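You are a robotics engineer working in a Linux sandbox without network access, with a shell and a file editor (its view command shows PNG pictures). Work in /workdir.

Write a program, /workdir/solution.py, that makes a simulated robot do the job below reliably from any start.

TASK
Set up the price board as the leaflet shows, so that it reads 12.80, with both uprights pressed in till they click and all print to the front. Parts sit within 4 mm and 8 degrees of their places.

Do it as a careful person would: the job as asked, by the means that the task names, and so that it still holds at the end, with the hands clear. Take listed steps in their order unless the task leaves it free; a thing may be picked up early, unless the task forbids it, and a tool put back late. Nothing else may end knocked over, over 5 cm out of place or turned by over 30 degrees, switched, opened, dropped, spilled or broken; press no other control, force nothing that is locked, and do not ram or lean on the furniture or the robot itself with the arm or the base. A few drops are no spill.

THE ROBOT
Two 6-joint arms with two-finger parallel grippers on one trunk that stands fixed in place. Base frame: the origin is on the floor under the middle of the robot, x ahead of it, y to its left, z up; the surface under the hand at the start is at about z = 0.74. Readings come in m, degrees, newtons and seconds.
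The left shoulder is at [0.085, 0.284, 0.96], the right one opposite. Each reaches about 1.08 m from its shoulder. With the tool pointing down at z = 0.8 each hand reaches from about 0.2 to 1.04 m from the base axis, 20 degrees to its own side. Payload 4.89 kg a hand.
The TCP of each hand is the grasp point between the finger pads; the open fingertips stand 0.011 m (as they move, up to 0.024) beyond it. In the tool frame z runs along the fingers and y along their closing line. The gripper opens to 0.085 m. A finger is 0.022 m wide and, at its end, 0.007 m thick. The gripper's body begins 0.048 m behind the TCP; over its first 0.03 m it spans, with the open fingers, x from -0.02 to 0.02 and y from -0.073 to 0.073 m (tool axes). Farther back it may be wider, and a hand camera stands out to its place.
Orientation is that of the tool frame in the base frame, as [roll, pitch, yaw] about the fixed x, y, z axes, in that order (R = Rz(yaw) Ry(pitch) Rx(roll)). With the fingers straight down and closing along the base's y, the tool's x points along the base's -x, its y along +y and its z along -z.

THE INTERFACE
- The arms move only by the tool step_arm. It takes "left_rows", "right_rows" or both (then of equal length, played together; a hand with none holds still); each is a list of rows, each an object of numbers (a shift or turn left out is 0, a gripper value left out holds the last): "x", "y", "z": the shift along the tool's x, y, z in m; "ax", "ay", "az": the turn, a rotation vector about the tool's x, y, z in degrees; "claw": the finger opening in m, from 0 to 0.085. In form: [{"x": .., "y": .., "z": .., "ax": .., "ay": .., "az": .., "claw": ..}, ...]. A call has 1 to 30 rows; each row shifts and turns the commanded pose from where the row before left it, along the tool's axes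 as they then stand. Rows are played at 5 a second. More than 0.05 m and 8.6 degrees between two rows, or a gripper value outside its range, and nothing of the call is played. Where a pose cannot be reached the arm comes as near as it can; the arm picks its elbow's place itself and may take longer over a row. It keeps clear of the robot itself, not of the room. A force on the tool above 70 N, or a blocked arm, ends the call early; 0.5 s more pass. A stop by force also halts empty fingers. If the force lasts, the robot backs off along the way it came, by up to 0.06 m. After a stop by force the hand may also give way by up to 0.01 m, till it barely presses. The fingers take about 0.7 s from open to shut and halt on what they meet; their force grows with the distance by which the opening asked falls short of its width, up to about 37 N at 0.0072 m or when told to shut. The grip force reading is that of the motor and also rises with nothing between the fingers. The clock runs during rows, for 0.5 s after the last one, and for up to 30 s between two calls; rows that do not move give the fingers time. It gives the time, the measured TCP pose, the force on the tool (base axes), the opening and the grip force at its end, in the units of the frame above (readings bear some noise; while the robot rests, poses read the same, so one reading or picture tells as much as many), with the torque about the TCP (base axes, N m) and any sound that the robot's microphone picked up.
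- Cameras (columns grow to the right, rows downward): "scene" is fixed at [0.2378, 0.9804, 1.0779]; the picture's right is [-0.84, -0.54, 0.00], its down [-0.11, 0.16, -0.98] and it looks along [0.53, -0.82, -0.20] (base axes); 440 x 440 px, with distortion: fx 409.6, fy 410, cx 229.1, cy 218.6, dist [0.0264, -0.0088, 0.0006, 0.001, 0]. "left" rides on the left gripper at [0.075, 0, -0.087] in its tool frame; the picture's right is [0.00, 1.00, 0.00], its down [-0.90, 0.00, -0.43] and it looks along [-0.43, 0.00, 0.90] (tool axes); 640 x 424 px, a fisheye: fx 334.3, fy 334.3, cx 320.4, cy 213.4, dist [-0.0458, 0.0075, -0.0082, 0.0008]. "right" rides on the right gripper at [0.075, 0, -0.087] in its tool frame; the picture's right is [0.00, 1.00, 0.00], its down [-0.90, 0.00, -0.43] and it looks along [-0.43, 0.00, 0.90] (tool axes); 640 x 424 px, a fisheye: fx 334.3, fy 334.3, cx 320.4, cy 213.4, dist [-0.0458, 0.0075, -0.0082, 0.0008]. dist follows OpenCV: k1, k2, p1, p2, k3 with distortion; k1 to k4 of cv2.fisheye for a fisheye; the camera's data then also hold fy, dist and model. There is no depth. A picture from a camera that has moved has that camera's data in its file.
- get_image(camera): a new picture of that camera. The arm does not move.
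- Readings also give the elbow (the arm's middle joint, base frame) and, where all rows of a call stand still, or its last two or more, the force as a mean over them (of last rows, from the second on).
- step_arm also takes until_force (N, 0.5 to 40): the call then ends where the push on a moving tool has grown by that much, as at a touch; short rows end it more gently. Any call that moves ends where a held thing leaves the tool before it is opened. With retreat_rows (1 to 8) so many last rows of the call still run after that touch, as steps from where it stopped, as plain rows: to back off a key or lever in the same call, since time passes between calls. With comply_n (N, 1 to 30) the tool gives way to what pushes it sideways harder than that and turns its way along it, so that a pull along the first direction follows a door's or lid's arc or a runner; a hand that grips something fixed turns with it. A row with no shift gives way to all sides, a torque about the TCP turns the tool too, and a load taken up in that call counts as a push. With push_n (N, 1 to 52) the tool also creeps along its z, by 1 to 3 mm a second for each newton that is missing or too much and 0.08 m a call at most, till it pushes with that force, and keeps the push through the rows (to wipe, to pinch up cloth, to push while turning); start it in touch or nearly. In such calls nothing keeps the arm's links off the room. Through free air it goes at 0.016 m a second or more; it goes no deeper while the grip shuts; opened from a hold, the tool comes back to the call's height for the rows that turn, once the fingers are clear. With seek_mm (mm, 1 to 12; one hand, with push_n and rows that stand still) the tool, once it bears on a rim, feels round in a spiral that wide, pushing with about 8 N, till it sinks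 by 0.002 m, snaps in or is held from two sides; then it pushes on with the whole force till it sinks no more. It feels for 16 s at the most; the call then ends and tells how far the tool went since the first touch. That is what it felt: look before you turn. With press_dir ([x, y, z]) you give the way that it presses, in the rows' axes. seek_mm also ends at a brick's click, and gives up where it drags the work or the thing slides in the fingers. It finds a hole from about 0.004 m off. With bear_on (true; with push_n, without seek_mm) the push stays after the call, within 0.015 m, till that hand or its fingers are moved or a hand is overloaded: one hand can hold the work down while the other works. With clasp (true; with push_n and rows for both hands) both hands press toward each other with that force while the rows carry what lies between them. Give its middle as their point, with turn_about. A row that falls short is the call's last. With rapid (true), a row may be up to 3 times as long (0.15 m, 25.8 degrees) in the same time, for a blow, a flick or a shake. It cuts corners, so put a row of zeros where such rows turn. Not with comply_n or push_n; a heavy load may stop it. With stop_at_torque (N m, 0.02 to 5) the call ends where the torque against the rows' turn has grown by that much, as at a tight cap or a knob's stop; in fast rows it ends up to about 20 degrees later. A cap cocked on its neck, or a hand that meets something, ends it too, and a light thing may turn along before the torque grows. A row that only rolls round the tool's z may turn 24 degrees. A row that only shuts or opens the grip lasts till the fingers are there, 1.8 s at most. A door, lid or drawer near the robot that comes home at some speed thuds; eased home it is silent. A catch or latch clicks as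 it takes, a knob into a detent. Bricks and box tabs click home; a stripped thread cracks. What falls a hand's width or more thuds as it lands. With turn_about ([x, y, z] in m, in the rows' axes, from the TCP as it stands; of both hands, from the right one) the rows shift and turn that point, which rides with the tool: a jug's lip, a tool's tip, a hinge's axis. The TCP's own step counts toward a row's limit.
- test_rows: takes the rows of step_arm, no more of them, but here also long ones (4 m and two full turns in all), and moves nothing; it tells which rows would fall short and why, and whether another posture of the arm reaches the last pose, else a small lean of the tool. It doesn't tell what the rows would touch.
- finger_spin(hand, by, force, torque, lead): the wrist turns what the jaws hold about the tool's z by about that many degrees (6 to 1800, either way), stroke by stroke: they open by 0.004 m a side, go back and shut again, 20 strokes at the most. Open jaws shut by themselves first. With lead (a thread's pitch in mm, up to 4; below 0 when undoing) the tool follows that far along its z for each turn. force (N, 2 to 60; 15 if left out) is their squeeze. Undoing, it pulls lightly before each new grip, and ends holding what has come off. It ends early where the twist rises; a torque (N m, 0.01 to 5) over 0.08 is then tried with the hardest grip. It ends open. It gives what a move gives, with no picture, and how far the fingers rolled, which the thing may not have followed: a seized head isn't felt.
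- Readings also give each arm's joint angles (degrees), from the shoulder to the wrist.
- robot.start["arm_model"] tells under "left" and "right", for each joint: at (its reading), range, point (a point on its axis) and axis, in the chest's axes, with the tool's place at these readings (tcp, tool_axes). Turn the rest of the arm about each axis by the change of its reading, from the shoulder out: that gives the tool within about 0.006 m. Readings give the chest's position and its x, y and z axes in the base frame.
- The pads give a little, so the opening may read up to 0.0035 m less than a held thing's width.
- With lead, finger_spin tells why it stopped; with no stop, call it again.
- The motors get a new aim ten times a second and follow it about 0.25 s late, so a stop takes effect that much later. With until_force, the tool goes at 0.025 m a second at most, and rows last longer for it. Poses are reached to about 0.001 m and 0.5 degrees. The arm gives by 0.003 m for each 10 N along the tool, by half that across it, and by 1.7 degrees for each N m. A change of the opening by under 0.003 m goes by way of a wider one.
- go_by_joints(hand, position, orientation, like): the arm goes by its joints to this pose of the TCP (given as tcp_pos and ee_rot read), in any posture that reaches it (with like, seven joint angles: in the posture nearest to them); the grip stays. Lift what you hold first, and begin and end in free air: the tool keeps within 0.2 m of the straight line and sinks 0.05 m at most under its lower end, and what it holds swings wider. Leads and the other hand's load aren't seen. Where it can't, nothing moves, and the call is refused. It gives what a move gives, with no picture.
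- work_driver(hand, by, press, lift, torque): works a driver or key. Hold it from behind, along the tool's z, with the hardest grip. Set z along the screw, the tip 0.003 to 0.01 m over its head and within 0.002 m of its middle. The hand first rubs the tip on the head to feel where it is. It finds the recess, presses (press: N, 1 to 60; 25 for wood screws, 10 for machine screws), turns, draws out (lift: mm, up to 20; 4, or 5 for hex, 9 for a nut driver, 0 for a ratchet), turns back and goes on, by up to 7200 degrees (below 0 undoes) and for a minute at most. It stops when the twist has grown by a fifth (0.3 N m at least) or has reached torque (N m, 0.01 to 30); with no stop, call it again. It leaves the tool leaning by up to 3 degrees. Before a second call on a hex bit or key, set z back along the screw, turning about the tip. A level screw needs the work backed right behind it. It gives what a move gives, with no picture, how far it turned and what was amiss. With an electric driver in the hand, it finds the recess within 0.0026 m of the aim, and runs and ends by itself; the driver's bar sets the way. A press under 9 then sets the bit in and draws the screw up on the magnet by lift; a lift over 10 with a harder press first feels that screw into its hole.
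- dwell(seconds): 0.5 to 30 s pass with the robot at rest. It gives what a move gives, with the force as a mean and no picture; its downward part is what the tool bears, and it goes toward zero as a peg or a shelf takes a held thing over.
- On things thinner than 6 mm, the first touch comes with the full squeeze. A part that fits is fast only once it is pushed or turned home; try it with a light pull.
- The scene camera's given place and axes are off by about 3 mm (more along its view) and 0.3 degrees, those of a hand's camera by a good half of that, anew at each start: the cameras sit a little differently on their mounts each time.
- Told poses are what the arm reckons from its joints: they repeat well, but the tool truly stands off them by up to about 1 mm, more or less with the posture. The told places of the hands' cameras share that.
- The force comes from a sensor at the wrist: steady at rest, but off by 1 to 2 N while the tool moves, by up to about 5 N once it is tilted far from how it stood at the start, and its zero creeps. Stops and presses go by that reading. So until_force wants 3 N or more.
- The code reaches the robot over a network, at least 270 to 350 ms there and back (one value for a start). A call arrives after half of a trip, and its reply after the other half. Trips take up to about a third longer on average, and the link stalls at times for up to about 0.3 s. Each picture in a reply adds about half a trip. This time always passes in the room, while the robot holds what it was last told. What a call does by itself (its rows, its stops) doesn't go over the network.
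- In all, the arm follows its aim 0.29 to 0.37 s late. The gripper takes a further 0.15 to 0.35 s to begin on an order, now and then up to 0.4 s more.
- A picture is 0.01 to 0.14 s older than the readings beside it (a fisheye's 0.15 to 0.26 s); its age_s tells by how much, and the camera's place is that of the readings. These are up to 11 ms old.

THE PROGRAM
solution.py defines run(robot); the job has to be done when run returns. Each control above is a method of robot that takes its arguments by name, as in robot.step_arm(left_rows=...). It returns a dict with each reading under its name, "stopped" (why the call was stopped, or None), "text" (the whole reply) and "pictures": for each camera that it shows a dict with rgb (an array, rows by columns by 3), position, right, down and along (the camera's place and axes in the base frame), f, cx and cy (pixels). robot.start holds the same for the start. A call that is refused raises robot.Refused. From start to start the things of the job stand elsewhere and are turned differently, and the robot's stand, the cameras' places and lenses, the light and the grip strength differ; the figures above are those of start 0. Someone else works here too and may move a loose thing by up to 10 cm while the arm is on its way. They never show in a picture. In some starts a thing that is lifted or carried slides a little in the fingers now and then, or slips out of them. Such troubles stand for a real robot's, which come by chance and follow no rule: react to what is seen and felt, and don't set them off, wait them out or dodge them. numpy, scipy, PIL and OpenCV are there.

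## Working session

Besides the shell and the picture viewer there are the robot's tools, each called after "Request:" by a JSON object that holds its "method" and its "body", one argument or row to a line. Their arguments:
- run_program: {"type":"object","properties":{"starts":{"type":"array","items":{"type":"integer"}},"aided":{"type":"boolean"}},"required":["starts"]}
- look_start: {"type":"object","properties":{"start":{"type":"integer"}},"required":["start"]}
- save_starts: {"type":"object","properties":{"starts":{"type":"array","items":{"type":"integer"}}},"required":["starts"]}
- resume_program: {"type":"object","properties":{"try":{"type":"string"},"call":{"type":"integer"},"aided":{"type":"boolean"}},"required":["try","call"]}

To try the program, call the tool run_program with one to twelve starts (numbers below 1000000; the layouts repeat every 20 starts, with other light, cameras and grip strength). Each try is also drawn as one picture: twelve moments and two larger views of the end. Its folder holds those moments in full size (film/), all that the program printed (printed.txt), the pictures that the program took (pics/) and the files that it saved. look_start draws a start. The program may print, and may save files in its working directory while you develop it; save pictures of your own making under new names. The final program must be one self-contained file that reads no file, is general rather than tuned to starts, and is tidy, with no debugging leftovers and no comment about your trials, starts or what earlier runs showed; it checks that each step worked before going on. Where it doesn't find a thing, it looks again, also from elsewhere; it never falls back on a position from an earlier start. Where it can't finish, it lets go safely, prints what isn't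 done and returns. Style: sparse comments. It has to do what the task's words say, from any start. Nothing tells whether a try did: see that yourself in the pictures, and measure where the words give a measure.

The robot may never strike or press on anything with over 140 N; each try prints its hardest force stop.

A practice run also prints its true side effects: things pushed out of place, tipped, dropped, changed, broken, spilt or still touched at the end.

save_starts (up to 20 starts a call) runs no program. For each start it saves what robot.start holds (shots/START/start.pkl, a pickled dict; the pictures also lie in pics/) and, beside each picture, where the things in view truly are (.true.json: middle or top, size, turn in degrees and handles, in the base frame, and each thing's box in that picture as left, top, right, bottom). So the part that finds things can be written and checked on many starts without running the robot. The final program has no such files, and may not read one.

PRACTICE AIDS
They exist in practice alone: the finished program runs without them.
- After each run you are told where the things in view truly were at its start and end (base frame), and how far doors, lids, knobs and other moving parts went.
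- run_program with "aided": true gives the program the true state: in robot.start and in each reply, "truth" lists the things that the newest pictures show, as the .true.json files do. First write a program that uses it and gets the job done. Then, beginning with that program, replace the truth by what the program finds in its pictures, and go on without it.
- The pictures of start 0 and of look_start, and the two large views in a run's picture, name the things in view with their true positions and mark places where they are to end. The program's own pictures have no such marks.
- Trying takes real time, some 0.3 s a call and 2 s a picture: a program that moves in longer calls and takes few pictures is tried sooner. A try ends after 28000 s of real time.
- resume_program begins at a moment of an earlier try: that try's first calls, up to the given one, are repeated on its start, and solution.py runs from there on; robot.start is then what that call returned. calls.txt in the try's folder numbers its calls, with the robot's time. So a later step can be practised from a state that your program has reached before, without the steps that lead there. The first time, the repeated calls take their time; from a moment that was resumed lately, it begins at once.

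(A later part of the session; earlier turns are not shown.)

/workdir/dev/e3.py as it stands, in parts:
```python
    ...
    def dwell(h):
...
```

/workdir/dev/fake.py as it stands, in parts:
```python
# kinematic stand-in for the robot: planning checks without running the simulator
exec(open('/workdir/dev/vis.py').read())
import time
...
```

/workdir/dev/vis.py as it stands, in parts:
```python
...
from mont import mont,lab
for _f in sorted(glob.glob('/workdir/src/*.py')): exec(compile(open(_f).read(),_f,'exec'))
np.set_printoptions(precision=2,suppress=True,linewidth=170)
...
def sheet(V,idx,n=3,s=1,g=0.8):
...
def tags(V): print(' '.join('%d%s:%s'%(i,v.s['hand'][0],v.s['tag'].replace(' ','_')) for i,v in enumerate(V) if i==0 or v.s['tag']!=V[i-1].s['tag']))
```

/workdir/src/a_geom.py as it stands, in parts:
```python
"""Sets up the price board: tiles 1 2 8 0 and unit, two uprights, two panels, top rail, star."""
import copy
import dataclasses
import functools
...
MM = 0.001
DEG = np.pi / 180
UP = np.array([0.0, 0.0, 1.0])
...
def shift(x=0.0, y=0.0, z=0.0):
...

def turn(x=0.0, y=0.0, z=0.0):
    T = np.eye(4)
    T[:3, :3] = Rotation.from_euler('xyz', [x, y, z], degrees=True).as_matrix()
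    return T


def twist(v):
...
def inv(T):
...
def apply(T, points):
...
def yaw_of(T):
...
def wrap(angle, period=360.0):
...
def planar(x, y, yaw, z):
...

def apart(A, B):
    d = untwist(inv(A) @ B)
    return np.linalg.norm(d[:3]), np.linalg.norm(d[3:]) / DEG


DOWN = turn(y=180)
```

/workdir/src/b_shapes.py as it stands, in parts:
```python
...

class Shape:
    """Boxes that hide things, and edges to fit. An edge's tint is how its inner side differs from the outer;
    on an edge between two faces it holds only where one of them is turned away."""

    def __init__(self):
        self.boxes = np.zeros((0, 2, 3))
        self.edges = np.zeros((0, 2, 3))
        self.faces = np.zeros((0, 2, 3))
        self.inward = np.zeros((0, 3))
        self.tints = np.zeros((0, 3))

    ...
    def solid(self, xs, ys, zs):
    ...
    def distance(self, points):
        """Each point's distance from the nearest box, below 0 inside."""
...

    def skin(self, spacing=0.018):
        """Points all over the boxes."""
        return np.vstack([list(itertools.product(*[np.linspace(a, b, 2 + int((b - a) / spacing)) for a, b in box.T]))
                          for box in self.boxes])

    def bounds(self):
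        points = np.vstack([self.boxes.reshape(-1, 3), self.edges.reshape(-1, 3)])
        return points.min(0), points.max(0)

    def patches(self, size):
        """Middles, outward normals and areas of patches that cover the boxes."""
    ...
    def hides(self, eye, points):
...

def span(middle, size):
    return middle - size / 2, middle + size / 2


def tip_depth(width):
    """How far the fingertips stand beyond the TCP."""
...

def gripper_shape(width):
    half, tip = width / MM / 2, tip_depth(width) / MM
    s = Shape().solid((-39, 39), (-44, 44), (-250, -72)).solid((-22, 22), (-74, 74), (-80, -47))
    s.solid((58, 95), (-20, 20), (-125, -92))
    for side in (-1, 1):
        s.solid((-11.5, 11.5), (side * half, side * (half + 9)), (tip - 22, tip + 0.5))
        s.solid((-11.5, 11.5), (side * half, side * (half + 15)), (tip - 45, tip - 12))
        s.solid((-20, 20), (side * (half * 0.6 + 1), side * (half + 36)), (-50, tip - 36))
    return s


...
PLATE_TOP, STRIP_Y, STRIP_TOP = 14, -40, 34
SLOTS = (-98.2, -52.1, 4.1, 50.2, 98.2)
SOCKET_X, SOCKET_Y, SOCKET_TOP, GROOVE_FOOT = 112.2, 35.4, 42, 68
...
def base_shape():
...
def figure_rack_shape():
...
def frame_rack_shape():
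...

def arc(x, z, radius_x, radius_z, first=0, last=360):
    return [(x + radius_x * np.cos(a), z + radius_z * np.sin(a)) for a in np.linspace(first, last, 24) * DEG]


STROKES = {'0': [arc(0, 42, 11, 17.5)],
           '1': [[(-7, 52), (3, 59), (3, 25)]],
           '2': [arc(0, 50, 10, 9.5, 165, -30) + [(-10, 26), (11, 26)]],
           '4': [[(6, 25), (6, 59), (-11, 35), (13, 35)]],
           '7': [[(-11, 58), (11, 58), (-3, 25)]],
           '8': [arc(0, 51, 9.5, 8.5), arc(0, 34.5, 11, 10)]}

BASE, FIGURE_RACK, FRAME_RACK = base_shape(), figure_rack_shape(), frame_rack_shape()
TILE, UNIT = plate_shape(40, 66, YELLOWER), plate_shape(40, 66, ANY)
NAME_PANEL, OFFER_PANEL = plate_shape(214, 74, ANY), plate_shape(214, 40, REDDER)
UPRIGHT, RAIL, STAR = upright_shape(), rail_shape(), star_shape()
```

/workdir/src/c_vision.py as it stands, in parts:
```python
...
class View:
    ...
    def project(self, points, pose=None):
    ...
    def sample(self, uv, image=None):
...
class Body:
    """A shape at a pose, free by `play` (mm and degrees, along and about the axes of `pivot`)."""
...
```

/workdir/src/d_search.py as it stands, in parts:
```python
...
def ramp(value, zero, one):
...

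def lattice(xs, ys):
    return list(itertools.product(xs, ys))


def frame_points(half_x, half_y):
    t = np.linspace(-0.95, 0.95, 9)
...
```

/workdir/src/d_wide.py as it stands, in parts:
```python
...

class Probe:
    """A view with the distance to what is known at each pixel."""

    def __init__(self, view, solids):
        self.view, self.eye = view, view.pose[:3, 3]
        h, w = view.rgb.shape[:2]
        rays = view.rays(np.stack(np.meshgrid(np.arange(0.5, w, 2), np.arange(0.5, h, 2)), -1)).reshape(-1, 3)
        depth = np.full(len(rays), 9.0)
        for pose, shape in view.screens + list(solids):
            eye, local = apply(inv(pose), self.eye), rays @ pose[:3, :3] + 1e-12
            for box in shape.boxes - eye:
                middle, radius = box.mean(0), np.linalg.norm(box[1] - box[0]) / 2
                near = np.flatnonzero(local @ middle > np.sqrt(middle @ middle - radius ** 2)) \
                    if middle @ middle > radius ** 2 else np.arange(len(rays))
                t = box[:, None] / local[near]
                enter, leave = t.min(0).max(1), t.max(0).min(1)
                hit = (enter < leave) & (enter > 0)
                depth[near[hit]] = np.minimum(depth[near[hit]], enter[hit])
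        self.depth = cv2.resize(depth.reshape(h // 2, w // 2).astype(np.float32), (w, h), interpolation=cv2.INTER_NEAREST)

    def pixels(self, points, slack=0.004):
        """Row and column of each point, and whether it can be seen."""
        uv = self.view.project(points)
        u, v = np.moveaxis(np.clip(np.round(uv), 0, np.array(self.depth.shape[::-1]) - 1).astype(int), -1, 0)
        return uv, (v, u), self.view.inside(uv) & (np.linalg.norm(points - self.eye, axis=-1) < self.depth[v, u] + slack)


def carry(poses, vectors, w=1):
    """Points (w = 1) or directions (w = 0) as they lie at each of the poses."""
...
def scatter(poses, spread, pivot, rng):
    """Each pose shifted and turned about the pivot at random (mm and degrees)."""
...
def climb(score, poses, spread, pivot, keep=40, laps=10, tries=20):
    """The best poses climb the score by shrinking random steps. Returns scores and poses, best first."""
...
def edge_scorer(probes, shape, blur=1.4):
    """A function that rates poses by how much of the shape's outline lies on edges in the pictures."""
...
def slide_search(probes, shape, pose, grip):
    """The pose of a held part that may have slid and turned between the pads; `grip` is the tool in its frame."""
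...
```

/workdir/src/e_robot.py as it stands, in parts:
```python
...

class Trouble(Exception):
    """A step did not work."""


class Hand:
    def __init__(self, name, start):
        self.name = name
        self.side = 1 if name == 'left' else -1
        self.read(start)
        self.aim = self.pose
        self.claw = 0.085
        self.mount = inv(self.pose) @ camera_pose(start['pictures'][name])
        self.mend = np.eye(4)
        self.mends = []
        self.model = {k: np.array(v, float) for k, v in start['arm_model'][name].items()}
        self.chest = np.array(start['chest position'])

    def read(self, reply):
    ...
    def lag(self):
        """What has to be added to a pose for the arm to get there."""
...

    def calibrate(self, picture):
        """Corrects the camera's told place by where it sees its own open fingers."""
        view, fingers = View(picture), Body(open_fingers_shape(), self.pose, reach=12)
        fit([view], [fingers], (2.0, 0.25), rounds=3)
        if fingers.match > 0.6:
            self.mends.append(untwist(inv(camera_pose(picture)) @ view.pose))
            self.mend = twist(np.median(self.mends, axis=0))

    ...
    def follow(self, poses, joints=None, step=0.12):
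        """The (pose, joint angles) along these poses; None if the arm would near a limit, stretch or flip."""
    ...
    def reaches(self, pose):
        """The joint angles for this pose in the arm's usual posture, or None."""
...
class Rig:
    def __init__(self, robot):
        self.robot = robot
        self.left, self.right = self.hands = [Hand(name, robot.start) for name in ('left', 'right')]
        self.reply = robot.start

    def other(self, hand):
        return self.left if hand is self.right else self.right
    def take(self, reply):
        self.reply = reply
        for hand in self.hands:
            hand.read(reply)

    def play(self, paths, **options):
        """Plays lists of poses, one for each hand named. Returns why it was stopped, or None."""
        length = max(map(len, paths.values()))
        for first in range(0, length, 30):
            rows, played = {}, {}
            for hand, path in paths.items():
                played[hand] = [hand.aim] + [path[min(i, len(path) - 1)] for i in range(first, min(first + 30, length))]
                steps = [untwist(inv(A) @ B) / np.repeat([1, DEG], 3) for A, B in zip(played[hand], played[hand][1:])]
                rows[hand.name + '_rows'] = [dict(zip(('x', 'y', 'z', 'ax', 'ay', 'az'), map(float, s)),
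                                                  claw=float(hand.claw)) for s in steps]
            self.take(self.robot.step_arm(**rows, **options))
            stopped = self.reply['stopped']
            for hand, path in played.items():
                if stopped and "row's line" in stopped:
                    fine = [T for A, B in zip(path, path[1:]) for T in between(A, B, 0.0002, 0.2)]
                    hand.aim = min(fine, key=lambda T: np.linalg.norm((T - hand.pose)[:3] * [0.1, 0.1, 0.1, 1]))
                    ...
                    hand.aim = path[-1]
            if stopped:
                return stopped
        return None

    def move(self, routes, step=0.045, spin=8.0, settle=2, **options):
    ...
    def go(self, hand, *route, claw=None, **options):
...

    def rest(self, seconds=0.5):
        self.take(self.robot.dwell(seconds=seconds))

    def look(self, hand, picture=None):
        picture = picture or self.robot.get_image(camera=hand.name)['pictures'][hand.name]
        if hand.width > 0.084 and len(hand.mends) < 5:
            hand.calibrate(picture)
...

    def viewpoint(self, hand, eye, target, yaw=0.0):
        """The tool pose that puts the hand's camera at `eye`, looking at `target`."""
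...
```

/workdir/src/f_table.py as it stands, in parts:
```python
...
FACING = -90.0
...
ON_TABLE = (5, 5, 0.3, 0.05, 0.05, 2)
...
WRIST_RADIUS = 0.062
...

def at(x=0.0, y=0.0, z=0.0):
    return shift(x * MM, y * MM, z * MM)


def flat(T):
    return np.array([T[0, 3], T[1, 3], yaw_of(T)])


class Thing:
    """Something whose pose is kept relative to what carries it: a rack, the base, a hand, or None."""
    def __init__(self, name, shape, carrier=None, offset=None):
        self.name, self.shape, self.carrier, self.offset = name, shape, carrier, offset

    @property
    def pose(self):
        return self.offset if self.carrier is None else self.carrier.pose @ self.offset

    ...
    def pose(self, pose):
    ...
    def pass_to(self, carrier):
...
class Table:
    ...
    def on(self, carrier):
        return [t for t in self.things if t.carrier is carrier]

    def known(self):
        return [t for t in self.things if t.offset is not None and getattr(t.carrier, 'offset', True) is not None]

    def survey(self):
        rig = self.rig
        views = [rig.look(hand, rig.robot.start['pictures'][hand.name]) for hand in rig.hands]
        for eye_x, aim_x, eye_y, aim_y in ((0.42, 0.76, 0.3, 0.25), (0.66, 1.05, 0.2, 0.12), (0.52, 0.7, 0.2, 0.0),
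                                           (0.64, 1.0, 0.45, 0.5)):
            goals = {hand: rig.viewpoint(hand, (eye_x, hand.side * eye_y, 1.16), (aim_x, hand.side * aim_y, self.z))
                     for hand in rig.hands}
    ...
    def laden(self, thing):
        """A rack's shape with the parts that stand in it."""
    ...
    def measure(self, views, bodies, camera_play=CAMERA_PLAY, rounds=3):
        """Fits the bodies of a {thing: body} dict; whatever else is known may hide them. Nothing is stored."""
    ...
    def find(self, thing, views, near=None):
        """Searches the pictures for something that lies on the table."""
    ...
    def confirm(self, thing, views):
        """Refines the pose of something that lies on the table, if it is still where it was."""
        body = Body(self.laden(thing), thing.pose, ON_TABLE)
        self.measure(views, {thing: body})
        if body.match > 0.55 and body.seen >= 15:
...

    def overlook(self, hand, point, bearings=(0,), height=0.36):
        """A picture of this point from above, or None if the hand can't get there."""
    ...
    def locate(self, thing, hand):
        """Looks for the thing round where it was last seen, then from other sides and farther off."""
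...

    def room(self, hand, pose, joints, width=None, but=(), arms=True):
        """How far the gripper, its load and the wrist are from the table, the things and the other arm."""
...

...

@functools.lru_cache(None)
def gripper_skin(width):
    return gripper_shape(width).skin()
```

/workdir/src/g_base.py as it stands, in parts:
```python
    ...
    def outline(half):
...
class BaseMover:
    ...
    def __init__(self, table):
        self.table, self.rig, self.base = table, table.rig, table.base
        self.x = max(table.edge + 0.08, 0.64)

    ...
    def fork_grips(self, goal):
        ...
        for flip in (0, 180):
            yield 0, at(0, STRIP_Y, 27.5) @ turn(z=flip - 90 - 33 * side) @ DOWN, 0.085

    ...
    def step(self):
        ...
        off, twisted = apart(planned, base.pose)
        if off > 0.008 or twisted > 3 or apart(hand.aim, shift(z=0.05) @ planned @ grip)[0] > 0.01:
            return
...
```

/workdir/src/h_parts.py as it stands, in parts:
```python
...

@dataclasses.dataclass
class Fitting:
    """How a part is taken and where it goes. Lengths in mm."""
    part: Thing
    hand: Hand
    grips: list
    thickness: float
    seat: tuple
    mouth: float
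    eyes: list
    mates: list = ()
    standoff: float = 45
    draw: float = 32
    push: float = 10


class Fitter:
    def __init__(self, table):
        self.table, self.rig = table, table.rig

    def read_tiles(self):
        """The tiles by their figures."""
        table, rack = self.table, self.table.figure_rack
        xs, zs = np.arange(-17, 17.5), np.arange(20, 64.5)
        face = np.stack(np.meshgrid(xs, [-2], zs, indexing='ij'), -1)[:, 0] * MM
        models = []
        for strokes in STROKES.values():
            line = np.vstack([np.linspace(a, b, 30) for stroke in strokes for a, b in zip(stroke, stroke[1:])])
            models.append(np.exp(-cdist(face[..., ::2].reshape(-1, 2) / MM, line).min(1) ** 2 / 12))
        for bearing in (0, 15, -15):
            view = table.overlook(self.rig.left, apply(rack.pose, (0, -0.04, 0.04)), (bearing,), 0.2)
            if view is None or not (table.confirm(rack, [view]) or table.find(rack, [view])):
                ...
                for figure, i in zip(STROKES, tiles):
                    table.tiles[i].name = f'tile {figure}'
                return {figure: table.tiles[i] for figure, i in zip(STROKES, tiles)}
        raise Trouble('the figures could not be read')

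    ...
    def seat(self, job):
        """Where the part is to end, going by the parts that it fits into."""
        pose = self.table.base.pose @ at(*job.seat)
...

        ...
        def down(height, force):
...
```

View /workdir/v/a.png

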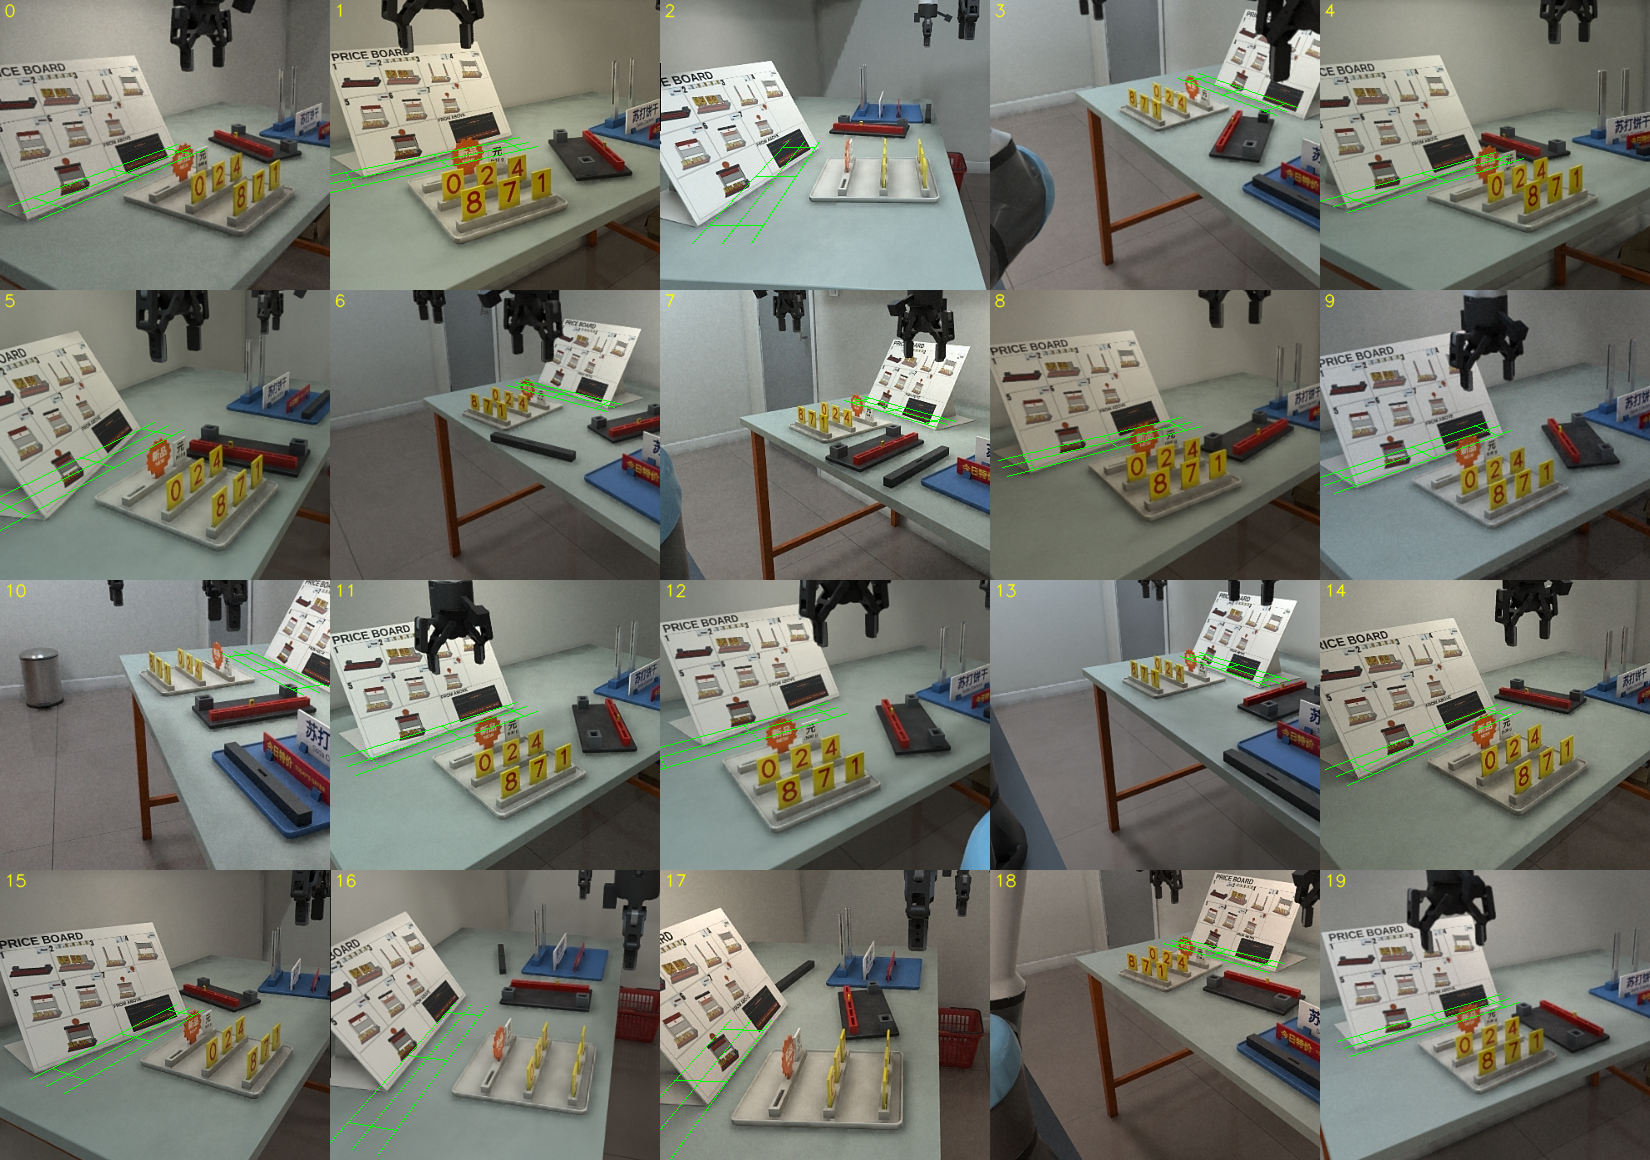

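```bash
cd /workdir && cp -r src /tmp/src_008 && python3 - <<'E'
import re
def sub(f,a,b,n=1):
    s=open(f).read(); assert a in s,(f,a); open(f,'w').write(s.replace(a,b,n))
sub('src/a_geom.py','import copy\n','import contextlib\nimport copy\n')
sub('src/a_geom.py','''def turn(x=0.0''','''def at(x=0.0, y=0.0, z=0.0):
    return shift(x * MM, y * MM, z * MM)


def turn(x=0.0''')
sub('src/a_geom.py','''def apart(A, B):''','''def flat(T):
    return np.array([T[0, 3], T[1, 3], yaw_of(T)])


def apart(A, B):''')
sub('src/a_geom.py','''DOWN = turn(y=180)''','''def lattice(*axes):
    return list(itertools.product(*axes))


DOWN = turn(y=180)''')
sub('src/d_search.py','''def lattice(xs, ys):
    return list(itertools.product(xs, ys))


''','')
sub('src/b_shapes.py','''    def skin(self, spacing=0.018):
        """Points all over the boxes."""
        return np.vstack([list(itertools.product(*[np.linspace(a, b, 2 + int((b - a) / spacing)) for a, b in box.T]))
                          for box in self.boxes])

    def bounds(self):
        points = np.vstack([self.boxes.reshape(-1, 3), self.edges.reshape(-1, 3)])
        return points.min(0), points.max(0)
''','''    def nearest(self, points):
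        """The least distance of any of the points, FAR at most."""
        points = points[np.all((points > self.bounds[0] - FAR) & (points < self.bounds[1] + FAR), axis=1)]
        return self.distance(points).min(initial=FAR)

    @functools.cached_property
    def skin(self):
        """Points all over the boxes, closer together on the small ones."""
        found = []
        for low, high in self.boxes:
            spacing = np.clip(np.median(high - low) / 4, 0.006, 0.02)
            points = np.array(lattice(*[np.linspace(a, b, 2 + int((b - a) / spacing)) for a, b in zip(low, high)]))
            found.append(points[((points == low) | (points == high)).any(1)])
        return np.vstack(found)

    @functools.cached_property
    def bounds(self):
        points = np.vstack([self.boxes.reshape(-1, 3), self.edges.reshape(-1, 3)])
        return np.array([points.min(0), points.max(0)])

    @property
    def middle(self):
        return self.bounds.mean(0)

    @property
    def size(self):
        return self.bounds[1] - self.bounds[0]
''')
sub('src/b_shapes.py','''

class Shape:''','''FAR = 0.06


class Shape:''')
sub('src/b_shapes.py','''def span(middle, size):''','''def gap(A, a, B, b):
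    """The distance between the shapes a and b at the poses A and B, FAR at most."""
    T = inv(B) @ A
    if np.linalg.norm(apply(T, a.middle) - b.middle) > (np.linalg.norm(a.size) + np.linalg.norm(b.size)) / 2 + FAR:
        return FAR
    least = b.nearest(apply(T, a.skin))
    return least if least == FAR else min(least, a.nearest(apply(inv(T), b.skin)))


def span(middle, size):''')
sub('src/b_shapes.py','def gripper_shape(width):','@functools.lru_cache(None)\ndef gripper_shape(width):')
sub('src/b_shapes.py','''def arc(x, z''','''def leaflet_zone():
    """Where the leaflet may stand, from the figure rack."""
    s = Shape()
    for step in range(4):
        s.solid(span(0, 460), (200 + 35 * step, 450), (80 * step, 80 * step + 70))
    return s


def arc(x, z''')
sub('src/b_shapes.py','''BASE, FIGURE_RACK, FRAME_RACK = base_shape(), figure_rack_shape(), frame_rack_shape()''','''BASE, FIGURE_RACK, FRAME_RACK, LEAFLET_ZONE = base_shape(), figure_rack_shape(), frame_rack_shape(), leaflet_zone()''')

# robot
sub('src/e_robot.py','''class Hand:''','''class Dropped(Trouble):
    """A part has left the fingers."""


class Hand:''')
sub('src/e_robot.py','''        self.claw = 0.085
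''','''        self.claw = OPEN
        self.holds = 0.0
''')
sub('src/e_robot.py','''class Trouble(Exception):''','''OPEN = 0.085


class Trouble(Exception):''')
sub('src/e_robot.py','''    def calibrate(self, picture):''','''    @contextlib.contextmanager
    def supposing(self, pose, joints):
        saved = self.pose, self.joints
        self.pose, self.joints = pose, joints
        try:
            yield
        finally:
            self.pose, self.joints = saved

    def calibrate(self, picture):''')
sub('src/e_robot.py','''        self.reply = robot.start
''','''        self.reply = robot.start
        self.clicked = False
''')
sub('src/e_robot.py','''            hand.read(reply)

''','''            hand.read(reply)
        self.clicked |= any('heard' in line and ('snap' in line or 'click' in line) for line in reply['text'].split('\\n'))

    def check_holds(self):
        for hand in self.hands:
            if hand.width < 0.5 * hand.holds:
                raise Dropped(f'a part slipped out of the {hand.name} hand')

''')
sub('src/e_robot.py','''            if stopped:
                return stopped
''','''            self.check_holds()
            if stopped:
                return stopped
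''')
sub('src/e_robot.py','''    def rest(self, seconds=0.5):
        self.take(self.robot.dwell(seconds=seconds))

''','')
sub('src/e_robot.py','''        picture = picture or self.robot.get_image(camera=hand.name)['pictures'][hand.name]
''','''        if picture is None:
            self.take(self.robot.get_image(camera=hand.name))
            self.check_holds()
            picture = self.reply['pictures'][hand.name]
''')

# table
f='src/f_table.py'
sub(f,'''def at(x=0.0, y=0.0, z=0.0):
    return shift(x * MM, y * MM, z * MM)


def flat(T):
    return np.array([T[0, 3], T[1, 3], yaw_of(T)])


''','')
sub(f,'''        self.name, self.shape, self.carrier, self.offset = name, shape, carrier, offset
''','''        self.name, self.shape, self.carrier, self.offset = name, shape, carrier, offset
        self.lost = self.fallen = False
        self.marks = list(MARKS.get(shape, ()))
        self.sightings = None
''')
sub(f,'''        return [t for t in self.things if t.offset is not None and getattr(t.carrier, 'offset', True) is not None]
''','''        return [t for t in self.things
                if not t.lost and t.offset is not None and getattr(t.carrier, 'offset', True) is not None]

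    def solids(self, but=()):
        return [(t.pose, t.shape) for t in self.known() if t not in but]

    def middle(self):
        """The spot between the racks where the board is built."""
        y = (self.figure_rack.pose[1, 3] + self.frame_rack.pose[1, 3]) / 2
        return np.array([max(self.edge + 0.15, 0.66), y, self.z])
''')
s=open(f).read()
i=s.index('    def room(self'); 
s=s[:i]+'''    def room(self, hand, pose, joints=None, width=None, but=(), arms=True):
        """How far the gripper, its load and the wrist are from the table, the things and the other arm."""
        load, other = self.on(hand), self.rig.other(hand)
        moving = [(pose, gripper_shape(max(hand.width, hand.claw) if width is None else width))]
        moving += [(pose @ t.offset, t.shape) for t in load if t not in but]
        solids = self.solids(but=load + list(but)) + [(self.figure_rack.pose, LEAFLET_ZONE)]
        solids += [(other.pose, gripper_shape(other.width))] * arms
        points = np.vstack([apply(T, shape.skin) for T, shape in moving])
        gaps = [points[:, 2].min() - self.z] + [gap(*a, *b) for a in moving for b in solids]
        if arms:
            other_wrist = other.wrist(other.joints)
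            gaps.append(cdist(points, other_wrist).min() - WRIST_RADIUS)
        if joints is not None:
            wrist = hand.wrist(joints)
            near = [wrist[:, 2].min() - self.z] + [shape.distance(apply(inv(T), wrist)).min() for T, shape in solids]
            near += [cdist(wrist, other_wrist).min() - WRIST_RADIUS] if arms else []
            gaps.append(min(near) - WRIST_RADIUS)
        return min(gaps)

    def passable(self, hand, poses, need, **options):
        """Whether the hand gets along these poses with this much room."""
        if self.room(hand, poses[0], **options) < need:
            return False
        joints = hand.reaches(poses[0])
        states = joints is not None and hand.follow(poses, joints, 0.03)
        return bool(states) and all(self.room(hand, *state, **options) >= need for state in states)

    def route(self, hand, goal, margin=0.025):
        """The lowest clear way to the goal: up, across and down. None if there is none."""
        joints = hand.reaches(goal)
        if joints is None:
            return None
        rooms = self.room(hand, hand.aim, hand.joints), self.room(hand, goal, joints)
        if rooms[1] < 0.003:
            return None
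        tight = min(0.008, *rooms) - 0.003
        low = min(hand.aim[2, 3], goal[2, 3])
        for wide, height, flip in lattice((margin, 0.012), np.arange(low, max(low + 0.1, 1.22), 0.04), (False, True)):
            first, last = (shift(z=max(height - T[2, 3], 0)) @ T for T in (hand.aim, goal))
            across = [shift(*(first[:3, 3] + last[:3, 3]) / 2) @ DOWN] * flip + [last]
            joints_now = hand.joints
            if min(self.room(hand, T) for T in [first] + across) < wide:
                continue
            for poses, need in (([first], tight), (across, wide), ([goal], tight)):
                states = hand.follow(poses, joints_now, 0.035)
                if not states or any(self.room(hand, *state) < need for state in states):
                    break
                joints_now = states[-1][1]
            else:
                return [first] + across + [goal]
        return None

    def travel(self, hand, goal, claw=None):
        if claw is not None:
            hand.claw = claw
        way = self.route(hand, goal, 0.045 if hand.holds else 0.025)
        if not way:
            raise Trouble(f'no clear way for the {hand.name} hand')
        if self.rig.go(hand, *way) or apart(hand.pose, goal)[0] > 0.012:
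            self.rig.go(hand, at(z=50) @ hand.aim)
            raise Trouble(f'the {hand.name} hand was stopped on its way')

    def park(self, hand):
        goal = shift(0.5, self.middle()[1] + 0.42 * hand.side, 1.08) @ DOWN
        if apart(hand.aim, goal)[0] > 0.02:
            self.travel(hand, goal)
'''
open(f,'w').write(s)
sub(f,'''        body = Body(self.laden(thing), thing.pose, ON_TABLE)
''','''        body = Body(self.laden(thing), thing.pose, ON_TABLE, inv(thing.pose) @ shift(*apply(thing.pose, thing.shape.middle)))
''')
sub('src/g_base.py','self.x = max(table.edge + 0.08, 0.64)','self.x = table.middle()[0]')
sub('src/g_base.py',"0, at(0, STRIP_Y, 27.5) @ turn(z=flip - 90 - 33 * side) @ DOWN, 0.085","0, at(0, STRIP_Y, 27.5) @ turn(z=flip - 90 - 33 * side) @ DOWN, OPEN")
sub('src/g_base.py',''' or apart(hand.aim, shift(z=0.05) @ planned @ grip)[0] > 0.01:''',''' or apart(hand.aim, shift(z=0.05) @ planned @ grip)[0] > 0.01:''')
E
cat > /tmp/d.py <<'E'
exec(open('/workdir/dev/vis.py').read().replace("for _f in sorted(glob.glob('/workdir/src/*.py'))","for _f in sorted(glob.glob('/tmp/src_008/*.py'))"))
V=load(8,1); tags(V)
idx=[i for i,v in enumerate(V) if any(k in v.s['tag'] for k in ('hover upright','hover top','hover star','take top'))]
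sheet(V,[idx[0],idx[1]]+idx[-5:],3,0.9)
E
python3 /tmp/d.py
```

```text
0l: 11l:take_unit_tile 12l:hover_unit_tile 14l:done_unit_tile 16l:take_tile_0 17l:hover_tile_0 19l:done_tile_0 21l:take_tile_8 22l:hover_tile_8 24l:done_tile_8 26l:take_tile_2 27l:hover_tile_2 29l:done_tile_2 31l:take_tile_1 32l:hover_tile_1 34l:done_tile_1 36r:take_upright 37l:hover_upright 41l:done_upright 43r:take_upright 44l:hover_upright 52l:done_upright 54r:take_name_panel 61l:hover_name_panel 63l:done_name_panel 65r:take_offer_panel 68l:hover_offer_panel 70l:done_offer_panel 72r:take_top_rail 73l:hover_top_rail 75l:done_top_rail 77l:take_star 78l:hover_star 80l:done_star
```

View /workdir/v/a.png

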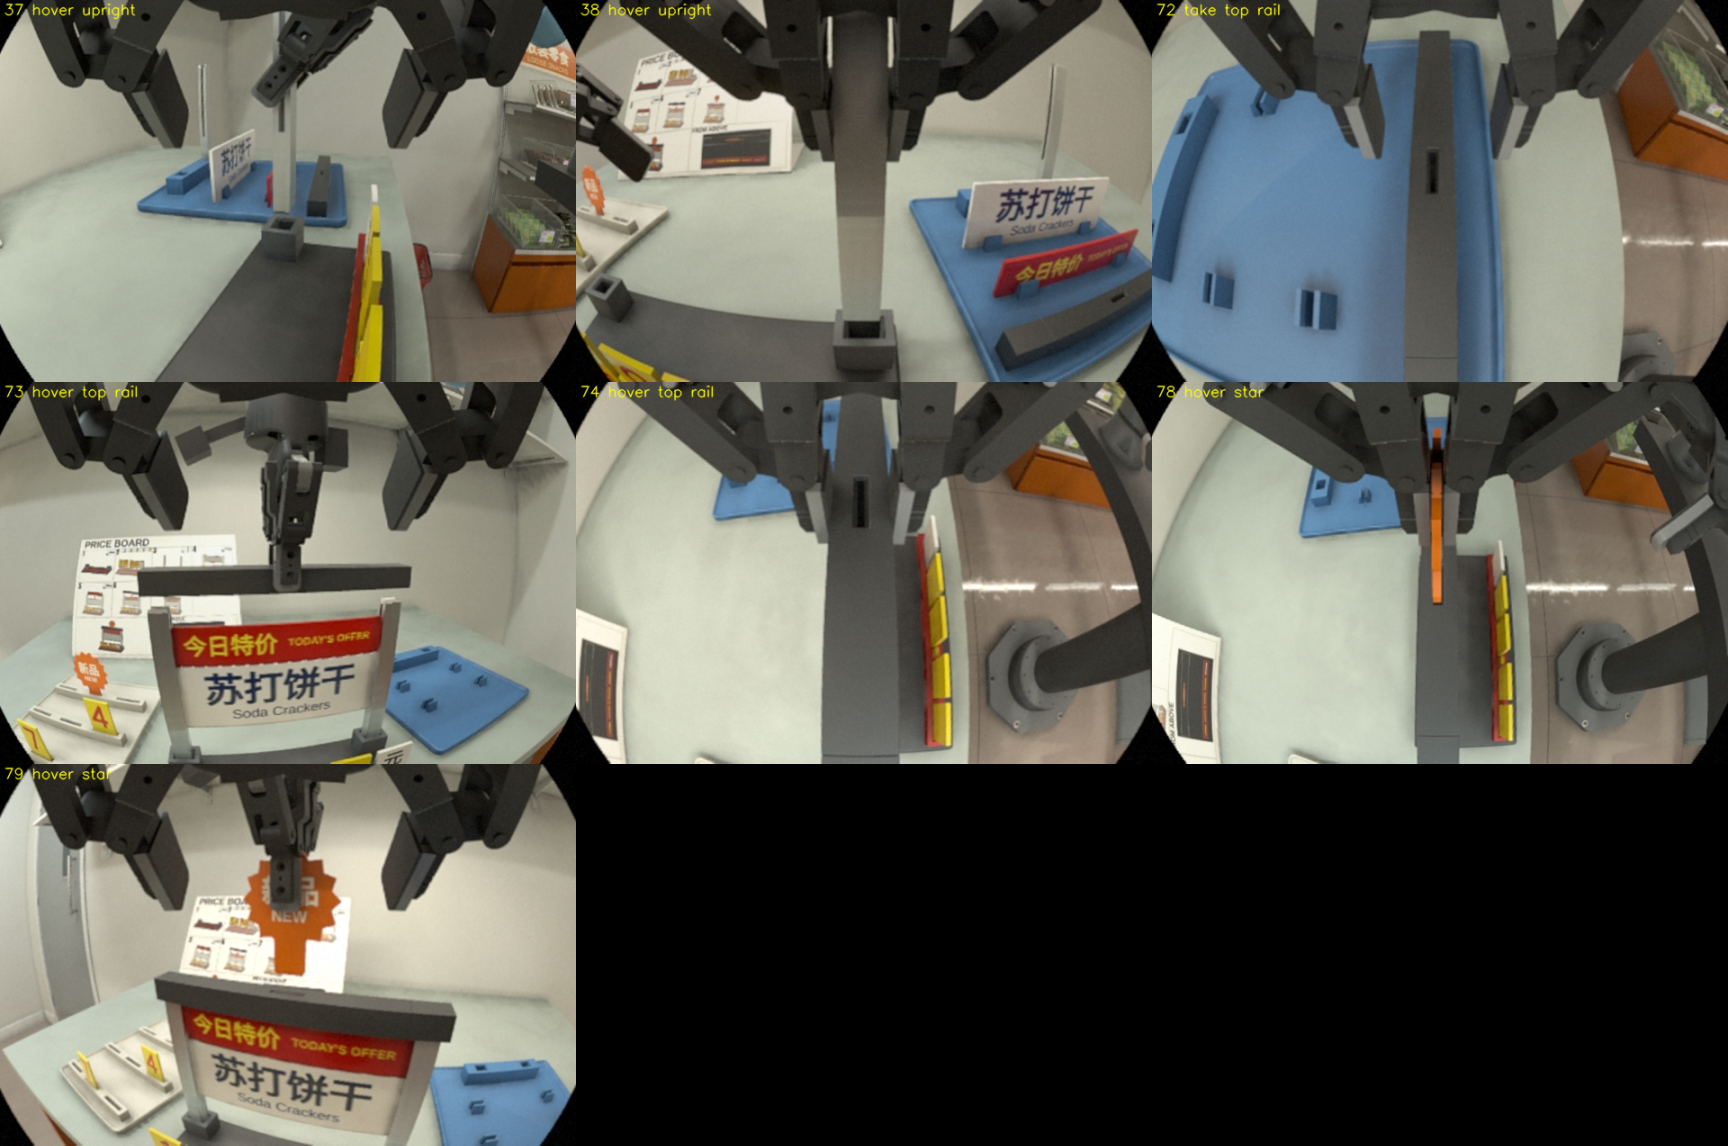

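```bash
cd /workdir && rm src/h_parts.py && python3 - <<'E'
def sub(f,a,b,n=1):
    s=open(f).read(); assert a in s,(f,a); open(f,'w').write(s.replace(a,b,n))
s=open('src/b_shapes.py').read()
s+='''

@dataclasses.dataclass
class Mark:
    """Print or a recess that tells which way a part is turned: points on a face, and their log colours."""
    points: np.ndarray
    normal: np.ndarray
    shades: np.ndarray


def face_points(middle, size):
    return np.array(lattice(*[np.linspace(*span(m, s), 1 + int(s / 1.2)) for m, s in zip(middle, size)])) * MM


def recess(middle, size, surround, normal):
    points = face_points(middle, surround)
    inside = np.all(np.abs(points / MM - middle) <= np.divide(size, 2) + 0.01, axis=1)
    return Mark(points, np.array(normal), np.outer(inside, [-0.4] * 3))


MARKS = {UPRIGHT: [recess((10 * k, 0, 162), (0, 4.6, 48), (0, 11, 48), (k, 0, 0)) for k in (-1, 1)],
         RAIL: [recess((0, 0, 22), (28.6, 6.5, 0), (42, 18, 0), UP)]
         + [recess((SOCKET_X * k, 0, 0), (22, 16, 0), (29, 22, 0), -UP) for k in (-1, 1)]}


def turnings(shape):
    """The ways in which a part may be turned with the same outline."""
    ways = {UPRIGHT: [turn(), turn(x=180)], RAIL: [turn(x=a) for a in (0, 90, 180, 270)], STAR: [turn(), turn(z=180)]}
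    return [shift(*shape.middle) @ way @ shift(*-shape.middle)
            for way in ways.get(shape, [turn(), turn(x=180), turn(y=180), turn(z=180)])]
'''
open('src/b_shapes.py','w').write(s)

s=open('src/d_wide.py').read()
s=s.replace("""    def __init__(self, view, solids):
        self.view, self.eye = view, view.pose[:3, 3]
        h, w = view.rgb.shape[:2]
        rays = view.rays(np.stack(np.meshgrid(np.arange(0.5, w, 2), np.arange(0.5, h, 2)), -1)).reshape(-1, 3)
        depth = np.full(len(rays), 9.0)
        for pose, shape in view.screens + list(solids):
            eye, local = apply(inv(pose), self.eye), rays @ pose[:3, :3] + 1e-12
            for box in shape.boxes - eye:
                middle, radius = box.mean(0), np.linalg.norm(box[1] - box[0]) / 2
                near = np.flatnonzero(local @ middle > np.sqrt(middle @ middle - radius ** 2)) \\
                    if middle @ middle > radius ** 2 else np.arange(len(rays))
                t = box[:, None] / local[near]
                enter, leave = t.min(0).max(1), t.max(0).min(1)
                hit = (enter < leave) & (enter > 0)
                depth[near[hit]] = np.minimum(depth[near[hit]], enter[hit])
        self.depth = cv2.resize(depth.reshape(h // 2, w // 2).astype(np.float32), (w, h), interpolation=cv2.INTER_NEAREST)
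""","""    def __init__(self, view, solids):
        self.view, self.eye = view, view.pose[:3, 3]
        self.depth = depth_map(view, view.screens + list(solids))
""")
s=s.replace('''class Probe:''','''def depth_map(view, solids):
    """The distance to the nearest of the (pose, shape) solids at each pixel; infinite where there is none."""
    h, w = view.rgb.shape[:2]
    rays = view.rays(np.stack(np.meshgrid(np.arange(0.5, w, 2), np.arange(0.5, h, 2)), -1)).reshape(-1, 3)
    depth = np.full(len(rays), np.inf, np.float32)
    for pose, shape in solids:
        eye, local = apply(inv(pose), view.pose[:3, 3]), rays @ pose[:3, :3] + 1e-12
        for box in shape.boxes - eye:
            middle, radius = box.mean(0), np.linalg.norm(box[1] - box[0]) / 2
            limit = middle @ middle - radius ** 2
            near = np.flatnonzero(local @ middle > (np.sqrt(limit) if limit > 0 else -np.inf))
            t = box[:, None] / local[near]
            enter, leave = t.min(0).max(1), t.max(0).min(1)
            hit = (enter < leave) & (enter > 0)
            depth[near[hit]] = np.minimum(depth[near[hit]], enter[hit])
    return cv2.resize(depth.reshape(h // 2, w // 2), (w, h), interpolation=cv2.INTER_NEAREST)


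class Probe:''')
s=s.rstrip('\n')+'''


def change_map(probe, before, table, vacated):
    """From -1 where a picture is as before to 1 where it has changed; 0 where the part stood before."""
    view = probe.view
    h, w = view.rgb.shape[:2]
    rays = view.rays(np.stack(np.meshgrid(np.arange(w), np.arange(h)), -1))
    depth = np.minimum(probe.depth, np.clip((table - probe.eye[2]) / np.minimum(rays[..., 2], -1e-3), 0, 2))
    old = before.sample(before.project(probe.eye + rays * depth[..., None]))
    new, old = (np.log(cv2.GaussianBlur(np.maximum(image, 0), (0, 0), 1.0) + 15) for image in (view.rgb, old))
    new -= np.median((new - old)[::4, ::4], axis=(0, 1))
    square = np.ones((3, 3))
    step = np.maximum(new - cv2.dilate(old, square), 0) - np.maximum(cv2.erode(old, square) - new, 0)
    shadow = ramp(np.ptp(step, axis=2), 0.14, 0.07) * ramp(step.mean(2), -0.8, -0.6) * (step.mean(2) < 0)
    changed = ramp(np.abs(step).max(2), 0.025, 0.11) * (1 - 0.35 * shadow)
    blind = cv2.dilate(np.isfinite(depth_map(view, [vacated])).astype(np.uint8), np.ones((7, 7)))
    return ((2 * changed - 1) * (1 - blind)).astype(np.float32)


def region_scorer(probes, changes, shape):
    """A function that rates poses by how much of the shape falls on what has changed: about 1 for each view."""
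    points, normals, areas = shape.patches(max(0.008, shape.size.max() / 18))
    areas = areas / np.prod(np.sort(shape.size)[1:]) * 0.5 ** 2

    def score(poses):
        world, ways, total = carry(poses, points), carry(poses, normals, 0), np.zeros(len(poses))
        for probe, change in zip(probes, changes):
            _, index, seen = probe.pixels(world)
            to_eye = probe.eye - world
            cover = areas * np.maximum((ways * to_eye).sum(-1), 0) / np.linalg.norm(to_eye, axis=-1) ** 3
            total += (cover * seen * change[index]).sum(1)
        return total
    return score


def fallen_poses(probes, changes, shape, table, count=6000):
    """Random poses of the shape, most of them lying flat, at spots that have changed in several views."""
    rng, spots = np.random.default_rng(0), []
    smooth = [cv2.blur(change, (5, 5)) for change in changes]
    for probe, change in zip(probes, smooth):
        pixels = np.argwhere(change > 0.1)[:, ::-1]
        if len(pixels):
            rays = probe.view.rays(rng.choice(pixels, 6000))
            heights = np.minimum(rng.exponential(rng.choice((0.015, 0.1), len(rays))), 0.3)
            spots.append(probe.eye + rays * ((table + heights - probe.eye[2]) / np.minimum(rays[:, 2], -0.1))[:, None])
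    if not spots:
        return np.zeros((0, 4, 4))
    spots = np.vstack(spots)
    votes = sum(change[index] * seen for change, (_, index, seen) in zip(smooth, (p.pixels(spots) for p in probes)))
    spots = spots[np.argsort(-votes)[:1500]]
    sides = [T for T in Rotation.create_group('O').as_matrix() if np.abs(T[2]) @ shape.size < 0.03]
    lying = Rotation.from_rotvec(np.outer(rng.uniform(0, 2 * np.pi, count), UP)).as_matrix() @ rng.choice(sides, count)
    poses = np.tile(np.eye(4), (count, 1, 1))
    poses[:, :3, :3] = np.where(rng.random((count, 1, 1)) < 0.5, lying, Rotation.from_quat(rng.normal(size=(count, 4))).as_matrix())
    inner = shape.middle + shape.size * rng.uniform(-0.4, 0.4, (count, 3))
    poses[:, :3, 3] = rng.choice(spots, count) - np.einsum('nij,nj->ni', poses[:, :3, :3], inner)
    return poses


def support_scorer(solids, shape, table):
    """A function that gives, for poses of the shape, minus the mm by which it floats or sinks into something."""
    points = shape.skin[np.linspace(0, len(shape.skin) - 1, 60).astype(int)]
    points = np.vstack([points] + [lattice(*box.T) for box in shape.boxes])

    def score(poses):
        world = carry(poses, points)
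        least = world[..., 2].min(1) - table
        for pose, solid in solids:
            least = np.minimum(least, solid.distance(apply(inv(pose), world)).min(1))
        return -np.maximum(np.abs(least / MM - 0.5) - 1, 0)
    return score


def shades(view, points):
    return np.log(np.maximum(view.sample(view.project(points)), 0) + 15)


def likeness(mark, view, pose):
    """How well the picture shows the mark on a part at this pose, up to 1; None if that face can't be seen."""
    to_eye = apply(inv(pose), view.pose[:3, 3]) - mark.points.mean(0)
    seen = view.clear(apply(pose, mark.points))
    if mark.normal @ to_eye < 0.4 * np.linalg.norm(to_eye) or seen.mean() < 0.5:
        return None
    wanted, best = mark.shades[seen] - mark.shades[seen].mean(0), 0.0
    for slip in lattice(*[(0,) if k else (-1.2, 0, 1.2) for k in mark.normal]):
        found = shades(view, apply(pose @ at(*slip), mark.points[seen]))
        found -= found.mean(0)
        best = max(best, (wanted * found).mean() / (wanted.std() * np.hypot(found.std(), 0.3 * wanted.std()) + 1e-9))
    return best
'''
open('src/d_wide.py','w').write(s)

sub('src/f_table.py','''    def park(self, hand):''','''    def arrange(self, goals):
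        """Takes both hands, open, to these poses; the one whose way is clear goes first."""
        for hand in sorted(goals, key=lambda hand: self.route(hand, goals[hand]) is None):
            self.travel(hand, goals[hand], OPEN)

    def park(self, hand):''')
E
cat > src/h_find.py <<'E'


# ---------------------------------------------------------------- finding a part that has fallen

class Finder:
    """Takes pictures of the table before a part is lifted, and finds the part by what has changed in them."""

    def __init__(self, table):
        self.table, self.rig = table, table.rig
        self.before, self.vacated = [], None

    def tour(self):
        views, middle = [], self.table.middle()
        for eye, aim, yaw in (((0.1, 0.38), (0.1, 0.1), -90), ((-0.22, 0.18), (0.08, 0.14), 0)):
            self.table.arrange({hand: self.rig.viewpoint(hand, middle + (eye[0], eye[1] * hand.side, 0.44),
                                                         middle + (aim[0], aim[1] * hand.side, 0), yaw * hand.side)
                                for hand in self.rig.hands})
            views += [self.rig.look(hand) for hand in self.rig.hands]
        return views

    def remember(self, part):
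        table = self.table
        self.before = self.tour()
        for thing in (table.base, table.figure_rack, table.frame_rack, table.rail):
            if thing.carrier is None and not thing.fallen and not table.confirm(thing, self.before, keep=thing is table.base):
                if not table.find(thing, self.before):
                    table.locate(thing, self.rig.left if thing is table.figure_rack else self.rig.right)
        self.vacated = part.pose, part.shape

    def close_views(self, point):
        """Three pictures of this point from near, from different sides."""
        table, views, bearings = self.table, [], []
        hand = self.rig.left if point[1] > table.middle()[1] else self.rig.right
        for rise, bearing in lattice((55, 75), np.array((0, -80, 80, -40, 40, -125, 125)) * hand.side):
            eye = point + turn(y=rise, z=bearing)[:3, :3] @ (-0.22, 0, 0)
            hidden = any(shape.hides(apply(inv(T), eye), apply(inv(T), [point + 0.004 * UP]))[0] for T, shape in table.solids())
            if hidden or (rise, bearing // 60) in bearings:
                continue
            way = table.route(hand, self.rig.viewpoint(hand, eye, point, bearing if abs(bearing) < 90 else bearing / 1.4))
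            if way and not self.rig.go(hand, *way):
                views.append(self.rig.look(hand))
                bearings.append((rise, bearing // 60))
                if len(views) == 3:
                    break
        return views

    def rough_poses(self, part, views, likely):
        """The region score, and the poses that suit it best."""
        table, shape = self.table, part.shape
        probes = [Probe(view, table.solids()) for view in views]
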